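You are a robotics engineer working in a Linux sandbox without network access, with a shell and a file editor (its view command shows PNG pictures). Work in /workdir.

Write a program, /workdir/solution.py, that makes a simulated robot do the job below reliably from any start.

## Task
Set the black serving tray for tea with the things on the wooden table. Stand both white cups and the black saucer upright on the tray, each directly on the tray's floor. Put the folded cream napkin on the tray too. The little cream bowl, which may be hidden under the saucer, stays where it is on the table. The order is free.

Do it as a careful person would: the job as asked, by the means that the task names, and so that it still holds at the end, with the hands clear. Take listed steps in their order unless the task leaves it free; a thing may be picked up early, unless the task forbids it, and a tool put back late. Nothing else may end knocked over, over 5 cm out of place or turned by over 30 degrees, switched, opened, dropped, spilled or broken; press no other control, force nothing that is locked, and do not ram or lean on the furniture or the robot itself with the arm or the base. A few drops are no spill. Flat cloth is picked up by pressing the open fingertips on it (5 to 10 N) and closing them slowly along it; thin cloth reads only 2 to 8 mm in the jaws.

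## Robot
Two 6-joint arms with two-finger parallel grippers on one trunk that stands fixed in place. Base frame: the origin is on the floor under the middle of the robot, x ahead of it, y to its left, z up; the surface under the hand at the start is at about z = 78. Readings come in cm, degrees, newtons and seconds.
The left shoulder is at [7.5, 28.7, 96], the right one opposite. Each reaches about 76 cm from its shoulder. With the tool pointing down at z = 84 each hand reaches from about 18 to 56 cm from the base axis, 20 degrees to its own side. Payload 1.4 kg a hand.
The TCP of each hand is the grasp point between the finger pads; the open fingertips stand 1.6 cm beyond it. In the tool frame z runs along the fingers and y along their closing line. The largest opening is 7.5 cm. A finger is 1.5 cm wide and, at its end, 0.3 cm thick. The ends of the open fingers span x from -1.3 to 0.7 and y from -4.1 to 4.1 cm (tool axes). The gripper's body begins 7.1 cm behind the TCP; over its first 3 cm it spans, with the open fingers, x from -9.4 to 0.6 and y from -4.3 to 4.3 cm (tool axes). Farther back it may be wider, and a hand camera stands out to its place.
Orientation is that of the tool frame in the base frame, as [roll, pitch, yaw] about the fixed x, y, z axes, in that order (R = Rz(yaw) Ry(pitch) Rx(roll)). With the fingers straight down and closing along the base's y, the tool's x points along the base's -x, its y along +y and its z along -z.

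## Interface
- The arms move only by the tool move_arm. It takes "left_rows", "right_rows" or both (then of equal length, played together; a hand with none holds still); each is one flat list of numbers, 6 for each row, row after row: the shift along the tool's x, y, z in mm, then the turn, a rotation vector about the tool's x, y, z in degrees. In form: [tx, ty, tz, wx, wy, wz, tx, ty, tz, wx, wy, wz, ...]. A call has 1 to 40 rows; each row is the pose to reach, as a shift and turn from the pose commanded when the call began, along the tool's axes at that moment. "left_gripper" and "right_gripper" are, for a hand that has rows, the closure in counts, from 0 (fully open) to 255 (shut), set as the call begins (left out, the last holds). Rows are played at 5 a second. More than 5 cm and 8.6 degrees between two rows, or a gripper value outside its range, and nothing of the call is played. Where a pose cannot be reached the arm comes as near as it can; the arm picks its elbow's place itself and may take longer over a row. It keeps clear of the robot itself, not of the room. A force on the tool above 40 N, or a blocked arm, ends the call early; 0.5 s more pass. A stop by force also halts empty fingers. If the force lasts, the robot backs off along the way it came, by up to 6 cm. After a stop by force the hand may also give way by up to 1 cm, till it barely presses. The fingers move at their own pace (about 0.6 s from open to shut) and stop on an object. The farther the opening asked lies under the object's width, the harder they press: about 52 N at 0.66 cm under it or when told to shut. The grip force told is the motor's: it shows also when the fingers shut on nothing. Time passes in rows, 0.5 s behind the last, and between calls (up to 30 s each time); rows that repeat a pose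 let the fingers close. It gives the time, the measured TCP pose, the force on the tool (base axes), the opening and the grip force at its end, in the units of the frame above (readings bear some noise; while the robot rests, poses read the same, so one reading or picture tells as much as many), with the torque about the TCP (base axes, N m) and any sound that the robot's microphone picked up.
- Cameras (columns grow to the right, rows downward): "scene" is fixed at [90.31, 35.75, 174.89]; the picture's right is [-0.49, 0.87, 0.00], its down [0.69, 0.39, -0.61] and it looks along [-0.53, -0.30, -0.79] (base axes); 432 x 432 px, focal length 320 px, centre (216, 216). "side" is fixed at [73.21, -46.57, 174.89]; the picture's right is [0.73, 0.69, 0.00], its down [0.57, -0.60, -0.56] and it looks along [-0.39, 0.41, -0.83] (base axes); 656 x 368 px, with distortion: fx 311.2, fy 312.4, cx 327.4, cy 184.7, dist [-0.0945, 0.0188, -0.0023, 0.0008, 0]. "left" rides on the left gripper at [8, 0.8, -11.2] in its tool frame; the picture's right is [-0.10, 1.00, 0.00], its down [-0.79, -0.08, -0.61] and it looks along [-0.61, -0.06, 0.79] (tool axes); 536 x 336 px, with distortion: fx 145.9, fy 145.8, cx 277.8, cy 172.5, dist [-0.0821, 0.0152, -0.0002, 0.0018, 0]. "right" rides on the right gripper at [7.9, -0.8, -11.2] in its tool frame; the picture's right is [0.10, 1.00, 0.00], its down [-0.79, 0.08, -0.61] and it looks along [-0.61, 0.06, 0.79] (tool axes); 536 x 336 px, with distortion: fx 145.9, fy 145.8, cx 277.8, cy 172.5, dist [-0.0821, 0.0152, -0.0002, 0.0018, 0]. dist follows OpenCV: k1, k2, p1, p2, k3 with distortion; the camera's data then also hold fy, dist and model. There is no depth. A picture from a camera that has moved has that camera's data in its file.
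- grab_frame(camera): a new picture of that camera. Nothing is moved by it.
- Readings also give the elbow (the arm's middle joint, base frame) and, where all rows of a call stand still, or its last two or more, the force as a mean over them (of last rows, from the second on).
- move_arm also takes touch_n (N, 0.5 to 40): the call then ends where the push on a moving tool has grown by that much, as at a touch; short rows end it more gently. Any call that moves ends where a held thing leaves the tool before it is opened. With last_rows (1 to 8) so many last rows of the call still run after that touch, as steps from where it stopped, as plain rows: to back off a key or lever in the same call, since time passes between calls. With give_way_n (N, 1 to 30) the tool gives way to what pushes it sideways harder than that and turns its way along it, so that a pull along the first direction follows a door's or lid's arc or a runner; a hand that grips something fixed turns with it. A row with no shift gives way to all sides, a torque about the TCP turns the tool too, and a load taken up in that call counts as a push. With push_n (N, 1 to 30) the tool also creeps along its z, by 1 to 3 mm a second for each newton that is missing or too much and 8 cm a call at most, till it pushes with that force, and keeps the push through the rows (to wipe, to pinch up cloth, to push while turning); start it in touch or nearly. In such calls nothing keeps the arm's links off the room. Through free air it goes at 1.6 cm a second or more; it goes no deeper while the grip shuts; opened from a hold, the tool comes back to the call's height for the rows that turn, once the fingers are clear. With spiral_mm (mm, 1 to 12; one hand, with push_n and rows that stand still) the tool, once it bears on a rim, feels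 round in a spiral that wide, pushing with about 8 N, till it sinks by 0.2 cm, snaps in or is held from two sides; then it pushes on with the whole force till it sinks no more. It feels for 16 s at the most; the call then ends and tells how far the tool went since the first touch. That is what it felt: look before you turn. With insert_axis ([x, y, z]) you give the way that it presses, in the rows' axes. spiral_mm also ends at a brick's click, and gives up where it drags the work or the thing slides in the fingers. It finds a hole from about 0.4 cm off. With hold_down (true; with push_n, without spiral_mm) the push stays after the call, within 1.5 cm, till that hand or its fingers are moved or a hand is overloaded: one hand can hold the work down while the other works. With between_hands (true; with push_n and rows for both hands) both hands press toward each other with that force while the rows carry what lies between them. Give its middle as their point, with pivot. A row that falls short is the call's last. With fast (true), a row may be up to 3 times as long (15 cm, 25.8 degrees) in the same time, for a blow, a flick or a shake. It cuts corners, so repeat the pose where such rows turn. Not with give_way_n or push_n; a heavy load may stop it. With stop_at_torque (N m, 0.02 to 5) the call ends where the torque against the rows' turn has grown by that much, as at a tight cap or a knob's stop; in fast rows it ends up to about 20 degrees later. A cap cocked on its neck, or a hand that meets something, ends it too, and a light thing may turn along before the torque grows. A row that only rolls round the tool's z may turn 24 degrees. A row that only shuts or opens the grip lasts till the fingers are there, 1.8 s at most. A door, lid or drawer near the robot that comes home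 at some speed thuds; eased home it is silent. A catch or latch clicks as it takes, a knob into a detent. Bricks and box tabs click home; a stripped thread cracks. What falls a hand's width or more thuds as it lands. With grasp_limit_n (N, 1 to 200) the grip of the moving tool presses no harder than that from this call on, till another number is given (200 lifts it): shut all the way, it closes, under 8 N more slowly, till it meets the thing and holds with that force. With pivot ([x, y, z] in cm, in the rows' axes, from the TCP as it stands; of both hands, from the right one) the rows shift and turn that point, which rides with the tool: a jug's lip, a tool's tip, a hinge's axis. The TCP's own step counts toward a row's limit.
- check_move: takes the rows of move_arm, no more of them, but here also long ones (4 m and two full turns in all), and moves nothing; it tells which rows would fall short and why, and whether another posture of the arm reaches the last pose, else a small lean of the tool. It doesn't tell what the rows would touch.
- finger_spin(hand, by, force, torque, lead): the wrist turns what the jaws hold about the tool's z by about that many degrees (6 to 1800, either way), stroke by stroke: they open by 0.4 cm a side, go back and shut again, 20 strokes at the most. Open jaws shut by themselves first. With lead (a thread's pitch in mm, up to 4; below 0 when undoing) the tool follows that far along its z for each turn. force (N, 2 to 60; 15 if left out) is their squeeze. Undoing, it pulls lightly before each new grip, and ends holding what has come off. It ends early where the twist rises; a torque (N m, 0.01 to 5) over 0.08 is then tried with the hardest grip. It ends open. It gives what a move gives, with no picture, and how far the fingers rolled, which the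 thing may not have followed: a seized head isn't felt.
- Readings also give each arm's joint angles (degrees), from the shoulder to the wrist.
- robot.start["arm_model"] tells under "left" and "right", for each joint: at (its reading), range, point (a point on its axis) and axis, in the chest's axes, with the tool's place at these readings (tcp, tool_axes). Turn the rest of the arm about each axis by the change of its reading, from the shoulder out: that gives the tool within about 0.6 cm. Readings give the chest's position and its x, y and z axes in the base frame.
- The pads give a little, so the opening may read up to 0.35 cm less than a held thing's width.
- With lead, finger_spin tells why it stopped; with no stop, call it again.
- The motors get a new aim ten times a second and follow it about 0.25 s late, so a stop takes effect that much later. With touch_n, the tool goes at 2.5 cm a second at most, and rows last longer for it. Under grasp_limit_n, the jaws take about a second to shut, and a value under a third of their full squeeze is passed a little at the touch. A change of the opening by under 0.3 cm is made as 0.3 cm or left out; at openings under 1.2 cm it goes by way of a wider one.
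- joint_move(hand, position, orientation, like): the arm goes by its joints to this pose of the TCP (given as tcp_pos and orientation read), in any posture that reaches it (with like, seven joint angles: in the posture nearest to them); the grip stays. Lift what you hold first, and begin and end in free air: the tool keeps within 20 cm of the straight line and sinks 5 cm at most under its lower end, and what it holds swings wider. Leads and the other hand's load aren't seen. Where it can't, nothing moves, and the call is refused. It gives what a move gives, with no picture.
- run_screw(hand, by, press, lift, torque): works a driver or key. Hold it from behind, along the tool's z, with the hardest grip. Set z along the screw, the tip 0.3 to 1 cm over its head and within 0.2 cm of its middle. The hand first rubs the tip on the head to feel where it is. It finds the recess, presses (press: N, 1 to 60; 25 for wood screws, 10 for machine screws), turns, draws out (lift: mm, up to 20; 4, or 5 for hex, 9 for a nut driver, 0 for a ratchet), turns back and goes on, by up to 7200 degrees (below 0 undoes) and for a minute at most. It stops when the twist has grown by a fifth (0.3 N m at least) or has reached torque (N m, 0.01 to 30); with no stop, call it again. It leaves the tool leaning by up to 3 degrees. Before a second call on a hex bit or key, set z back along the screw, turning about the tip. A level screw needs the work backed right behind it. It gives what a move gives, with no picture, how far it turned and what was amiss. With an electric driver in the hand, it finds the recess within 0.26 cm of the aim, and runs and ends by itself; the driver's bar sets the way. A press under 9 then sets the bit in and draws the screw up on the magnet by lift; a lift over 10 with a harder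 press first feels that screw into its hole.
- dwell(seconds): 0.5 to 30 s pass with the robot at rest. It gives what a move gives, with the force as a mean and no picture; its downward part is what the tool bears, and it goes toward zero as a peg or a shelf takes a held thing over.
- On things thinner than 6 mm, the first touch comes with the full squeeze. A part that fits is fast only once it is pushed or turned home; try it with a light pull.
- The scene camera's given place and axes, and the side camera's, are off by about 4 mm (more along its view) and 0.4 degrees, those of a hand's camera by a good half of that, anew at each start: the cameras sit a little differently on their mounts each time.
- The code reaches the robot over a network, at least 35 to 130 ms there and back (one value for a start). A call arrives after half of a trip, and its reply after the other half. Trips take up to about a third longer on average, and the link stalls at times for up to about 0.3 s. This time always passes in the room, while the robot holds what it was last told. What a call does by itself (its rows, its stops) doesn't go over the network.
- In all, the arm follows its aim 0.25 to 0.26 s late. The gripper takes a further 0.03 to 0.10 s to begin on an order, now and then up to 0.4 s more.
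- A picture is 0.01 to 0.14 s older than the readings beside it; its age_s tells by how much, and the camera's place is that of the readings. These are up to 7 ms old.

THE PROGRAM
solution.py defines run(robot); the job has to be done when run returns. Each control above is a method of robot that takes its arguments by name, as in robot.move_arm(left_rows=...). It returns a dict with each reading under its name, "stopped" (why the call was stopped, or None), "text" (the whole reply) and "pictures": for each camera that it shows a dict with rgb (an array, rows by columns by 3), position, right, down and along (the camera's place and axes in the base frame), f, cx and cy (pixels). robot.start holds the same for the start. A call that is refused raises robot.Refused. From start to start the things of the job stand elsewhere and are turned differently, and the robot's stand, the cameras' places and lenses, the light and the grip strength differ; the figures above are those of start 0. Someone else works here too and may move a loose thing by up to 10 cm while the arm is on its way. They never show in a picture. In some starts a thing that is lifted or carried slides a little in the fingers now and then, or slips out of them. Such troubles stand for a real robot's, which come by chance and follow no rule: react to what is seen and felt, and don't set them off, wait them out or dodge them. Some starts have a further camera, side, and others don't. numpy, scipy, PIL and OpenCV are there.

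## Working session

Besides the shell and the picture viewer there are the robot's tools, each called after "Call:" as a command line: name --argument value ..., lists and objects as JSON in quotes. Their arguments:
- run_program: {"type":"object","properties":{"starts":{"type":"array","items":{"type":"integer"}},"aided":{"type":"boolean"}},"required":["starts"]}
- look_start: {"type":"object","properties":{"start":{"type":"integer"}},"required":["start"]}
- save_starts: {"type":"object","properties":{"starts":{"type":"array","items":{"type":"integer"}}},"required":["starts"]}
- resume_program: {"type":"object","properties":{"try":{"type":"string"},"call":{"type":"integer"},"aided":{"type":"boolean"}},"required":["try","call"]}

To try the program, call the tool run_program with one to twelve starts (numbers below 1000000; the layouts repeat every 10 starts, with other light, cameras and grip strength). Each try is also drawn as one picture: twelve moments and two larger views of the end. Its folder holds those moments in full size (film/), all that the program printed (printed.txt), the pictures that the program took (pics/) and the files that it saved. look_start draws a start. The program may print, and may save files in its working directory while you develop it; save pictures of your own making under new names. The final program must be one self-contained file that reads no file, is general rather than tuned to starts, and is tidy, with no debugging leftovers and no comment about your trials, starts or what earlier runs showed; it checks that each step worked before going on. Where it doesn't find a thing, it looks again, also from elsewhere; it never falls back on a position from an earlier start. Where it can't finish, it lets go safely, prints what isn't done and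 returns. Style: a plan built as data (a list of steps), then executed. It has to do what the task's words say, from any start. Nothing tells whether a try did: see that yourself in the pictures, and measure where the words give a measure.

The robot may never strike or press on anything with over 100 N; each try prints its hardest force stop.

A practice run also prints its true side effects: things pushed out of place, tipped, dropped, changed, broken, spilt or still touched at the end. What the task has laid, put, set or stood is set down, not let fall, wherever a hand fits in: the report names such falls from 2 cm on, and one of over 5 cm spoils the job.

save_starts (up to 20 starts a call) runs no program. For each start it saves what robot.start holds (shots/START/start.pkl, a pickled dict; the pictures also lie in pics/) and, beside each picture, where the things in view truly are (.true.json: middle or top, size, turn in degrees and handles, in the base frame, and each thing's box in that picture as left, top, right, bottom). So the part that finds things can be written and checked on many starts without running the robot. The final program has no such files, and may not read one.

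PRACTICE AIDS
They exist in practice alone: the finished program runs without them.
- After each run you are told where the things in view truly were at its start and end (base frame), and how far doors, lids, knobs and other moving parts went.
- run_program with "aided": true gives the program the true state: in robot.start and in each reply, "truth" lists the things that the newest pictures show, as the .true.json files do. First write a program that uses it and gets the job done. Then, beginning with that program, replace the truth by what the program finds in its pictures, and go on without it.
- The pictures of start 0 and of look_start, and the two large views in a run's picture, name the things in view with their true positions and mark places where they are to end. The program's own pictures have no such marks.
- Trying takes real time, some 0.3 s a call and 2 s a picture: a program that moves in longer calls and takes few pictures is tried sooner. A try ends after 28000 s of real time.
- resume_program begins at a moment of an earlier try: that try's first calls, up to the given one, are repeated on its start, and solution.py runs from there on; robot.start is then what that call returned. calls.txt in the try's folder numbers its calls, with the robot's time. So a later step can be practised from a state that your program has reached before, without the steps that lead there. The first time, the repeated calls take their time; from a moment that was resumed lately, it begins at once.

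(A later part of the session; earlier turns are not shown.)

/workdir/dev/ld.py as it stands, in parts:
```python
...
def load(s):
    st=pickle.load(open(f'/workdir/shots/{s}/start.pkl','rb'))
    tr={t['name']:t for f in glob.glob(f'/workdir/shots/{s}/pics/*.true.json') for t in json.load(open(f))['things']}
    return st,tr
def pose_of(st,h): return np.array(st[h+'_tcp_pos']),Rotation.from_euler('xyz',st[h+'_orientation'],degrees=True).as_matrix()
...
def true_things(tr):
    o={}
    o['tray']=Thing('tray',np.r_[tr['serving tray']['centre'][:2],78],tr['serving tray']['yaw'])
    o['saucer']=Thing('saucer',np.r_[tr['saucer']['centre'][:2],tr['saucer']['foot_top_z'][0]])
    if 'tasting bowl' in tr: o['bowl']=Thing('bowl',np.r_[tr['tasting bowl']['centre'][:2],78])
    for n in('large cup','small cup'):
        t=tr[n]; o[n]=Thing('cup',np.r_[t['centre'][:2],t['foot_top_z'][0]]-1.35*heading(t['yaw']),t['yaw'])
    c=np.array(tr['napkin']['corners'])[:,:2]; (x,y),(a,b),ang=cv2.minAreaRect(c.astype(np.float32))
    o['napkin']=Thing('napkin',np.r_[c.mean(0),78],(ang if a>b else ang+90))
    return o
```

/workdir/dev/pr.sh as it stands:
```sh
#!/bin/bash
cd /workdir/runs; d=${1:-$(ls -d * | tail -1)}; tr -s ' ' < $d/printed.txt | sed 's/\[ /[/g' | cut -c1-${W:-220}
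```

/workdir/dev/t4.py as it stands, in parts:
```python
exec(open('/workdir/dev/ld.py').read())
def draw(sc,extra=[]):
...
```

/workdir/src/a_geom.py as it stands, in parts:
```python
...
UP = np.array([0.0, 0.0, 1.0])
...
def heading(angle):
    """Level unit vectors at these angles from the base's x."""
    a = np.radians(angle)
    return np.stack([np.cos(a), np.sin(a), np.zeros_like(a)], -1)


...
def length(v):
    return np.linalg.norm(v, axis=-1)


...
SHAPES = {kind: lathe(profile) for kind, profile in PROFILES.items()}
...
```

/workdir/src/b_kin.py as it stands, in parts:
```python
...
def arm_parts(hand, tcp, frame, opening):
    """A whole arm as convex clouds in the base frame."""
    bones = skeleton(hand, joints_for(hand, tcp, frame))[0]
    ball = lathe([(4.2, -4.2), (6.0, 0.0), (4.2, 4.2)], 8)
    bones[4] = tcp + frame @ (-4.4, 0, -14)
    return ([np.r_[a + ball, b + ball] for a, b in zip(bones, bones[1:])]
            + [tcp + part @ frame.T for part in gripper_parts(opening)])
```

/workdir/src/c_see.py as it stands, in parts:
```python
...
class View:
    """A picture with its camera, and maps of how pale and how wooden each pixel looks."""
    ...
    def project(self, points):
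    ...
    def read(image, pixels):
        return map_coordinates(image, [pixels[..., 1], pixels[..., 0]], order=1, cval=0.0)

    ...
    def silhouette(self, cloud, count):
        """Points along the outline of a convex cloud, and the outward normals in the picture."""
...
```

```bash
cd /workdir; for s in 1 3 4; do echo == $s; W=200 dev/pr.sh 017_start$s | head -32; done
```

```text
== 1
1 r swing<travel t4 [19.5 -46.1 98.1] el114 Fz 0.0 w 7.5 
2 l swing<travel t10 [19.3 46.2 98.1] el114 Fz 2.9 w 7.5 
4 | SCENE | tray[38.5 -3.7 78. ] e[0.6 0.2 0. ] y0 | saucer[48.8 -39.6 81. ] e[0.8 0.4 0. ] | napkin[68.5 -33.4 78. ] e[0.6 0.6] h[10. 5.5] y67 | bowl[48.8 -39.6 78. ] e[0.8 0.4 0. ] | cup[46.1 29.6 7
 ARRANGE saucer[32.6 4.6] napkin[46. -8.2]y272 cup[45.9 7.8] cup[32.3 -15.2] gap 1.0
 TRANSFER right tilt 57 [-6.8 0. 1.8] 48.0 96.0
5 r swing<travel t16 [41.7 -47.6 91.7] el80 Fz -0.2 w 3.51 
 6 DISH [48.2 -40. 80.1] e[0.2 -0. -0.9] q0.62 s0.91
7 r move<pick_dish t18 [41. -47.7 84.9] el86 Fz 1.5 w 3.51 
 8 DISH [48.1 -40.6 81. ] e[0.1 -0.6 -0. ] q0.66 s0.88
9 r move<pick_dish t20 [43.8 -45.6 82.8] el88 Fz 1.8 w 3.51 
10 r grip<pick_dish t23 [43.7 -45.6 82.8] el88 Fz 2.7 w 0.6 [saucer [48.3 -40.1 81.1 -93. 4. ]] [tasting bowl [48.1 -40. 78.1 -91. 4. ]]
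11 r move<set_dish t24 [43.4 -45.6 84.2] el88 Fz -3.8 w 0.6 [saucer [48.1 -40.2 82. -94. 6. ]] [tasting bowl [48. -40. 78. -91. 0.]]
12 r set_dish<set_saucer t30 [33.1 -2.6 84. ] el121 Fz -3.7 w 0.54 [saucer [32.9 3.4 81.1 -46. 6. ]]
15 r move<release_dish t32 [33.6 -2.1 81.9] el119 Fz 0.1 w 0.54 [saucer [33.3 3.8 79.2 -45. 6. ]]
16 r touch_down<release_dish t35 [33.9 -1.5 80.6] el119 Fz 2.2 w 0.57 [saucer [33.6 4.5 78.4 -44. 2. ]]
17 r grip<release_dish t37 [33.9 -1.5 80.6] el119 Fz 0.6 w 1.56 [saucer [33.5 4.5 78.3 -44. 0. ]]
18 r move<release_dish t39 [34.2 -5.3 82.8] el118 Fz -1.8 w 1.56 
19 r move<rise t41 [34.2 -5.4 92. ] el112 Fz -2.9 w 1.56 
20 r swing<travel t46 [19.6 -46. 98.2] el113 Fz 2.4 w 1.56 
22 | SCENE | tray[38.1 -4.3 78. ] e[0.2 -0.4 0. ] y0 | saucer[32.6 4.6 78.3] e[-0.9 0.1 0. ] | napkin[68.1 -33.9 78. ] e[0.1 0.1] h[10.1 5.5] y67 | bowl[48.3 -40.1 78. ] e[0.3 -0.1 0. ] | cup[29. -47.
 DRAG [0. 2. 0.]
23 r swing<travel t53 [67.1 -32.2 92. ] el68 Fz 0.0 w 0.0 
24 r move<travel t55 [67. -32. 87.5] el73 Fz 1.0 w 0.0 
 25 PLUMB [-0.6 2.6]
26 r move<slide_napkin t57 [67.1 -32. 81.2] el77 Fz 0.7 w 0.0 
27 r touch_down<slide_napkin t60 [68.1 -32. 80.3] el78 Fz 4.6 w 0.0 [napkin [68.8 -34. 79. 27. ]]
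28 r move<slide_napkin t62 [68.3 -30.7 80.4] el78 Fz 2.8 w 0.0 [napkin [69.2 -32.8 79. 27. ]]
29 r move<slide_napkin t64 [67.5 -30.2 82.3] el70 Fz -2.0 w 0.0 [napkin [68.7 -32.4 79.1 27. ]]
30 r move<rise t65 [67.4 -30.2 92.2] el59 Fz -3.1 w 0.0 
31 r swing<travel t71 [19.5 -46.3 97.8] el114 Fz 0.7 w 0.0 
33 | SCENE | tray[38.1 -4.3 78. ] e[0.2 -0.4 -0. ] y0 | saucer[32.5 4.6 78.3] e[-1. 0.1 -0. ] | napkin[68.8 -32.4 78. ] e[0.1 0. ] h[10. 5.5] y69 | bowl[48.3 -40.1 78. ] e[0.3 -0.1 0. ] | cup[29. -47.
 DRAG [-2. 0. 0.]
== 3
1 r swing<travel t3 [19.5 -46. 98.1] el114 Fz 1.6 w 7.5 
2 l swing<travel t10 [19.3 46. 98.1] el114 Fz 3.0 w 7.5 
4 | SCENE | tray[50.7 -3.8 78. ] e[0.2 -0.1 0. ] y1 | saucer[52.9 -39.9 81. ] e[-0.1 0.1 0. ] | napkin[72.7 -33.6 78. ] e[-0.2 0.4] h[10.1 5.5] y67 | bowl[52.9 -39.9 78. ] e[-0.1 0.1 0. ] | cup[44.2 2
 ARRANGE saucer[59.3 -9. ] napkin[44.3 3. ]y2 cup[59.1 4.7] cup[40.2 -11.4] gap 1.3
 TRANSFER right tilt 57 [-6.8 0. 1.8] 312.0 336.0
5 r swing<travel t20 [45.4 -32.2 91.3] el119 Fz 0.7 w 3.5 
 6 DISH [53.1 -39.9 81.3] e[0.1 0.1 0.3] q0.50 s0.91
7 r move<pick_dish t22 [46.4 -31.9 85.4] el121 Fz 2.3 w 3.5 
 8 DISH [53.4 -40.1 81.2] e[0.4 -0.1 0.2] q0.50 s0.91
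Trying to stand the saucer on the tray: the saucer is not where it was.
9 r move<rise t23 [46.5 -31.9 92.2] el116 Fz -2.4 w 3.5 
10 r swing<travel t31 [19.6 -45.9 98.3] el114 Fz 1.0 w 3.5 
12 | SCENE | tray[50.7 -3.8 78. ] e[0.2 -0.1 0. ] y0 | saucer[52.9 -39.9 81. ] e[-0.1 0.1 0. ] | napkin[72.7 -33.6 78. ] e[-0.2 0.4] h[10.1 5.5] y67 | bowl[52.9 -39.9 78. ] e[-0.1 0.1 0. ] | cup[44.2 
 ARRANGE saucer[59.3 -9. ] napkin[44.3 3. ]y1 cup[59. 4.7] cup[40.1 -11.4] gap 1.3
 TRANSFER right tilt 57 [-6.8 0. 1.8] 312.0 336.0
13 r swing<travel t41 [45.6 -31.8 91.8] el118 Fz 1.9 w 3.5 
14 r move<travel t42 [46. -31.9 90.9] el119 Fz 1.9 w 3.5 
 15 DISH [53.1 -40. 81.3] e[0.1 -0. 0.3] q0.51 s0.95
16 r move<pick_dish t44 [46. -32.5 85.5] el122 Fz 1.9 w 3.5 
 17 DISH [53.5 -40.6 81.1] e[0.5 -0.6 0.1] q0.49 s0.91
Trying to stand the saucer on the tray: the saucer is not where it was.
18 r move<rise t46 [46.1 -32.5 92. ] el117 Fz -2.6 w 3.5 
19 r swing<travel t54 [19.2 -46.1 97.8] el115 Fz 1.5 w 3.5 
21 | SCENE | tray[50.6 -3.8 78. ] e[0.1 -0.1 0. ] y1 | saucer[52.9 -39.9 81. ] e[-0.1 0.1 0. ] | napkin[72.7 -33.6 78. ] e[-0.2 0.4] h[10.1 5.5] y67 | bowl[52.9 -39.9 78. ] e[-0.1 0.1 0. ] | cup[44.2 
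 ARRANGE saucer[59.3 -9. ] napkin[44.2 3. ]y2 cup[59. 4.7] cup[40.1 -11.5] gap 1.3
 TRANSFER right tilt 57 [-6.8 0. 1.8] 312.0 336.0
22 r swing<travel t64 [45.8 -32.1 91.8] el117 Fz 1.4 w 3.5 
23 r move<travel t65 [45.7 -31.9 90.8] el119 Fz 1.7 w 3.5 
 24 DISH [53. -39.6 81.5] e[0. 0.4 0.5] q0.51 s0.91
25 r move<pick_dish t67 [46. -31.7 85.5] el121 Fz 2.2 w 3.5 
 26 DISH [53.5 -40.1 81.1] e[0.5 -0.1 0.1] q0.50 s0.91
27 r move<pick_dish t69 [49.1 -35.2 83.1] el119 Fz 1.6 w 3.5 
== 4
1 r swing<travel t3 [19.6 -46.1 98.1] el114 Fz 3.1 w 7.5 
2 l swing<travel t9 [19.5 46. 98. ] el114 Fz -0.8 w 7.5 
4 | SCENE | tray[41.2 6.4 78. ] e[0.8 0.2 0. ] y-0 | saucer[53.1 -34.5 81. ] e[0.1 0.5 0. ] | napkin[72.9 -28.3 78. ] e[-0. 0.8] h[10. 5.5] y67 | bowl[53.1 -34.5 78. ] e[0.1 0.5 0. ] | cup[31.6 -25.1 
 ARRANGE saucer[49.1 0.1] napkin[36. 14.]y355 cup[32.6 -0.3] cup[52.7 13.4] gap 1.2
 TRANSFER right tilt 57 [-6.8 0. 1.8] 288.0 336.0
5 r swing<travel t16 [46.9 -24.6 91.9] el65 Fz -0.8 w 3.5 
6 r move<travel t17 [48. -24.6 90.7] el62 Fz 0.7 w 3.5 
 7 DISH [54.2 -37. 81.5] e[1.2 -2. 0.5] q0.60 s0.91
8 r move<pick_dish t19 [50.7 -27.3 85.4] el62 Fz 0.7 w 3.5 
 9 DISH [55.1 -38.1 80.8] e[2.1 -3.1 -0.2] q0.56 s0.89
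10 r move<pick_dish t20 [51.9 -28.2 85.1] el61 Fz 0.8 w 3.5 
 11 DISH [54.9 -37.9 80.8] e[1.9 -2.9 -0.2] q0.52 s0.91
12 r move<pick_dish t22 [52.3 -31.3 82.6] el68 Fz 2.1 w 3.5 
13 r grip<pick_dish t25 [52.4 -31.7 83.2] el69 Fz 2.0 w 1.1 [saucer [53.1 -36.1 81.3 -90. 8. ]] [tasting bowl [53.3 -36.3 78.3 -90. 8. ]]
14 r move<set_dish t26 [52.7 -31.5 84.2] el66 Fz -2.5 w 1.1 [saucer [53.5 -35.7 81.6 -91. 15. ]] [tasting bowl [53.5 -36.1 78.1 -91. 3. ]]
15 r set_dish<set_saucer t31 [42.8 3.1 83. ] el66 Fz 0.3 w 1.02 [saucer [46.4 1.9 80.5 -42. 14. ]] [tasting bowl [53.5 -36. 78. -91. 0. ]]
18 r move<release_dish t33 [42.9 3. 81.9] el65 Fz -0.3 w 1.0 [saucer [46.6 1.6 79.5 -43. 12. ]]
19 r touch_down<release_dish t36 [43.4 3. 81. ] el65 Fz 2.2 w 1.0 [saucer [47.1 1.7 78.9 -42. 10. ]]
20 r grip<release_dish t38 [43.5 3. 80.9] el65 Fz 0.6 w 1.62 [saucer [47.2 1.8 78.8 -43. 6. ]]
21 r move<release_dish t40 [40.1 4.3 82.9] el60 Fz -1.1 w 1.6 [saucer [46.7 1.7 78.3 -38. 0. ]]
22 r move<rise t42 [40. 4.2 92.1] el50 Fz -1.9 w 1.6 
23 r swing<travel t49 [19.3 -46. 97.6] el115 Fz -2.7 w 1.6 
25 | SCENE | tray[41.2 6.4 78. ] e[0.8 0.2 0. ] y-0 | saucer[49.1 0.2 78.3] e[2.4 -1.5 0. ] | napkin[72.9 -28.3 78. ] e[-0. 0.8] h[10. 5.5] y67 | bowl[53.6 -35.5 78. ] e[0.1 0.5 0. ] | cup[31.6 -25.1 
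 DRAG [-6. 6. 0.]
26 r swing<travel t59 [62.9 -39. 94.8] el58 Fz 0.1 w 0.0 
27 r swing<travel t62 [71. -27.5 91.8] el43 Fz -1.4 w 0.0 
28 r move<travel t63 [70.9 -27.6 87.8] el52 Fz 1.5 w 0.0 
 29 PLUMB [1.5 -3.4]
30 r move<slide_napkin t65 [70.7 -27.6 81.1] el58 Fz 0.8 w 0.0 
31 r touch_down<slide_napkin t68 [71. -27.5 78.1] el59 Fz 4.6 w 0.0 
32 r move<slide_napkin t72 [65.5 -21.8 78.1] el80 Fz -0.7 w 0.0 [napkin [67.8 -23.3 79. 27. ]]
33 r move<slide_napkin t74 [65. -21.6 81.1] el78 Fz -2.8 w 0.0 
```

```bash
cd /workdir; cat > dev/hs.py <<'EOF'
exec(open('/workdir/dev/ld.py').read())
def true_of(truth,name):
    t=truth.get(name)
    if not t or 'centre' not in t: return None
    p=np.array(t['centre'],float)
    if 'cup' in name: p=p-1.35*heading(t['yaw'])
    if t['tilt']==0: p[2]=t['foot_top_z'][0]
    else: p[2]-=t['size'][2]/2
    return p,t['yaw'],t['tilt']
def cases(runs,kind):
    out=[]
    for r in runs:
        L=pickle.load(open(f'{r}/log.pkl','rb')); pic=None; mv={}
        for e in L:
            if e[0]=='move': mv=e[2]
            if e[0]=='pic': pic=e
            if e[0]=='dish' and e[2]==kind:
                h=pic[2]
                tcp,fr=pose_of(mv,h)
                names=['saucer'] if kind=='saucer' else ['large cup','small cup']
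                ts=[t for t in (true_of(pic[4],n) for n in names) if t]
                t=min(ts,key=lambda t:length(t[0]-e[3]))
                out.append(dict(run=r.split('/')[-1],n=e[1],pic=pic[3],hand=h,tcp=tcp,frame=fr,width=mv[h+'_width'],guess=e[3],found=e[4],true=t[0],yaw=t[1],tilt=t[2],truth=pic[4]))
    return out
def view_of(c): return View(c['pic'],arm_parts(c['hand'],c['tcp'],c['frame'],c['width'])[-5:-1])
def draw(v,things,scale=2,gamma=0.6,text=''):
    im=(255*(v.rgb/255.)**gamma).astype(np.uint8)
    im=cv2.resize(im,None,fx=scale,fy=scale,interpolation=cv2.INTER_CUBIC)
    for cloud,col in things:
        p=(v.project(v.silhouette(cloud,60)[0])+.5)*scale-.5
        for q in p: cv2.circle(im,(int(round(q[0])),int(round(q[1]))),1,col,-1)
    cv2.putText(im,text,(5,20),0,.6,(255,255,0),2)
    return im
def save(ims,n,f):
    while len(ims)%n: ims.append(ims[0]*0)
    cv2.imwrite(f,np.vstack([np.hstack(ims[i:i+n]) for i in range(0,len(ims),n)])[...,::-1])
EOF
cat > dev/t5.py <<'EOF'
exec(open('/workdir/dev/hs.py').read())
cs=cases(sorted(glob.glob('/workdir/runs/01[67]_*')),'saucer')
pick=[('017_start0',7),('017_start1',8),('017_start3',8),('017_start4',7),('017_start4',9),('017_start5',7),('017_start5',9),('016_start2',None)]
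ims=[]
for r,n in pick:
    c=[c for c in cs if c['run']==r and (n is None or c['n']==n)][-1]
    v=view_of(c)
    ims.append(draw(v,[(SHAPES['saucer']+c['true'],(0,255,0)),(SHAPES['saucer']+c['found'],(255,0,0))],text=f"{r} {c['n']}")[0:600,160:960])
save(ims,2,'/workdir/pics/m1.png')
EOF
python3 dev/t5.py
```

```text
(no output)
```

View /workdir/pics/m1.png

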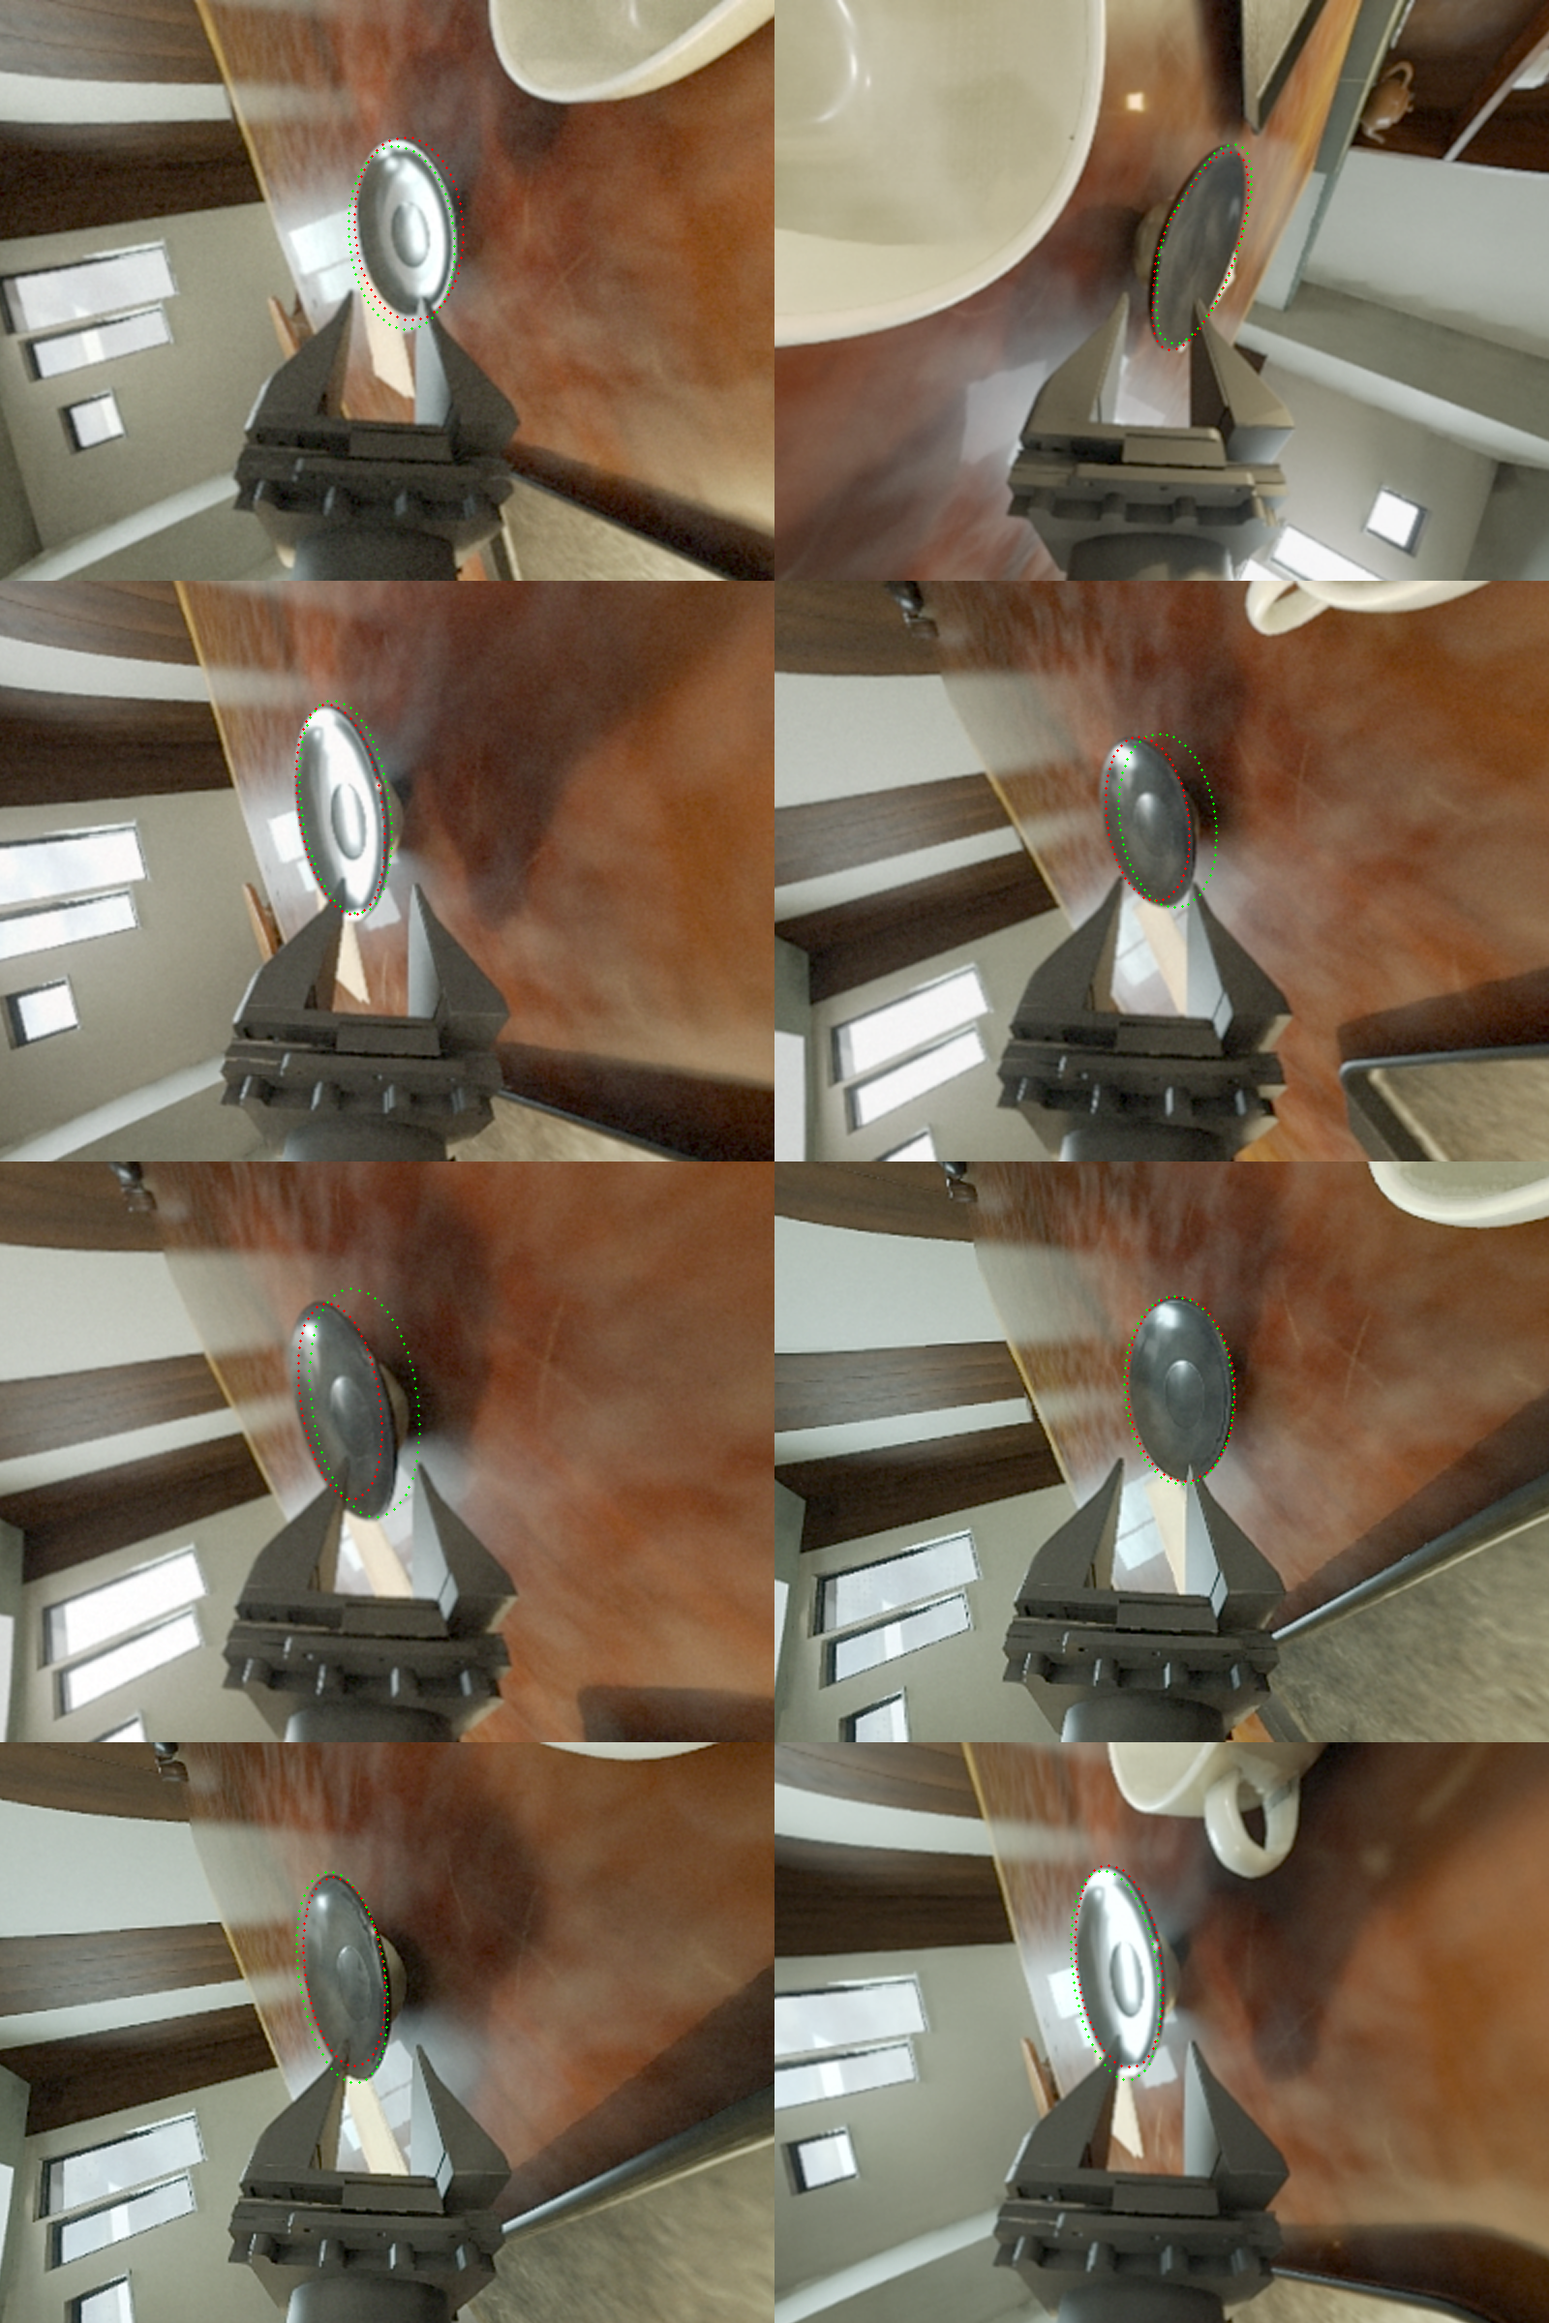

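```bash
cd /workdir; cat > dev/t6.py <<'EOF'
exec(open('/workdir/dev/hs.py').read())
cs=cases(sorted(glob.glob('/workdir/runs/01[67]_*')),'saucer')
pick=[('017_start0',7),('017_start1',6),('017_start1',8),('017_start3',8),('017_start4',9),('017_start5',9)]
rows=[[],[],[]]
for r,n in pick:
    c=[c for c in cs if c['run']==r and (n is None or c['n']==n)][-1]
    v=view_of(c)
    m=v.project(c['true']+2*UP).astype(int)
    sl=(slice(m[1]-70,m[1]+60),slice(m[0]-42,m[0]+38))
    rgb=(255*(v.rgb/255.)**0.6).astype(np.uint8)
    R=np.log(v.rgb[...,0]+10.); R=np.clip((R-2.5)/3*255,0,255).astype(np.uint8)
    W=np.clip(v.wood*80+40,0,255).astype(np.uint8)
    for row,im in zip(rows,(rgb,np.dstack([R]*3),np.dstack([W]*3))):
        row.append(cv2.resize(im[sl],None,fx=4,fy=4,interpolation=cv2.INTER_CUBIC))
save(sum(rows,[]),6,'/workdir/pics/m1.png')
EOF
python3 dev/t6.py
```

```text
(no output)
```

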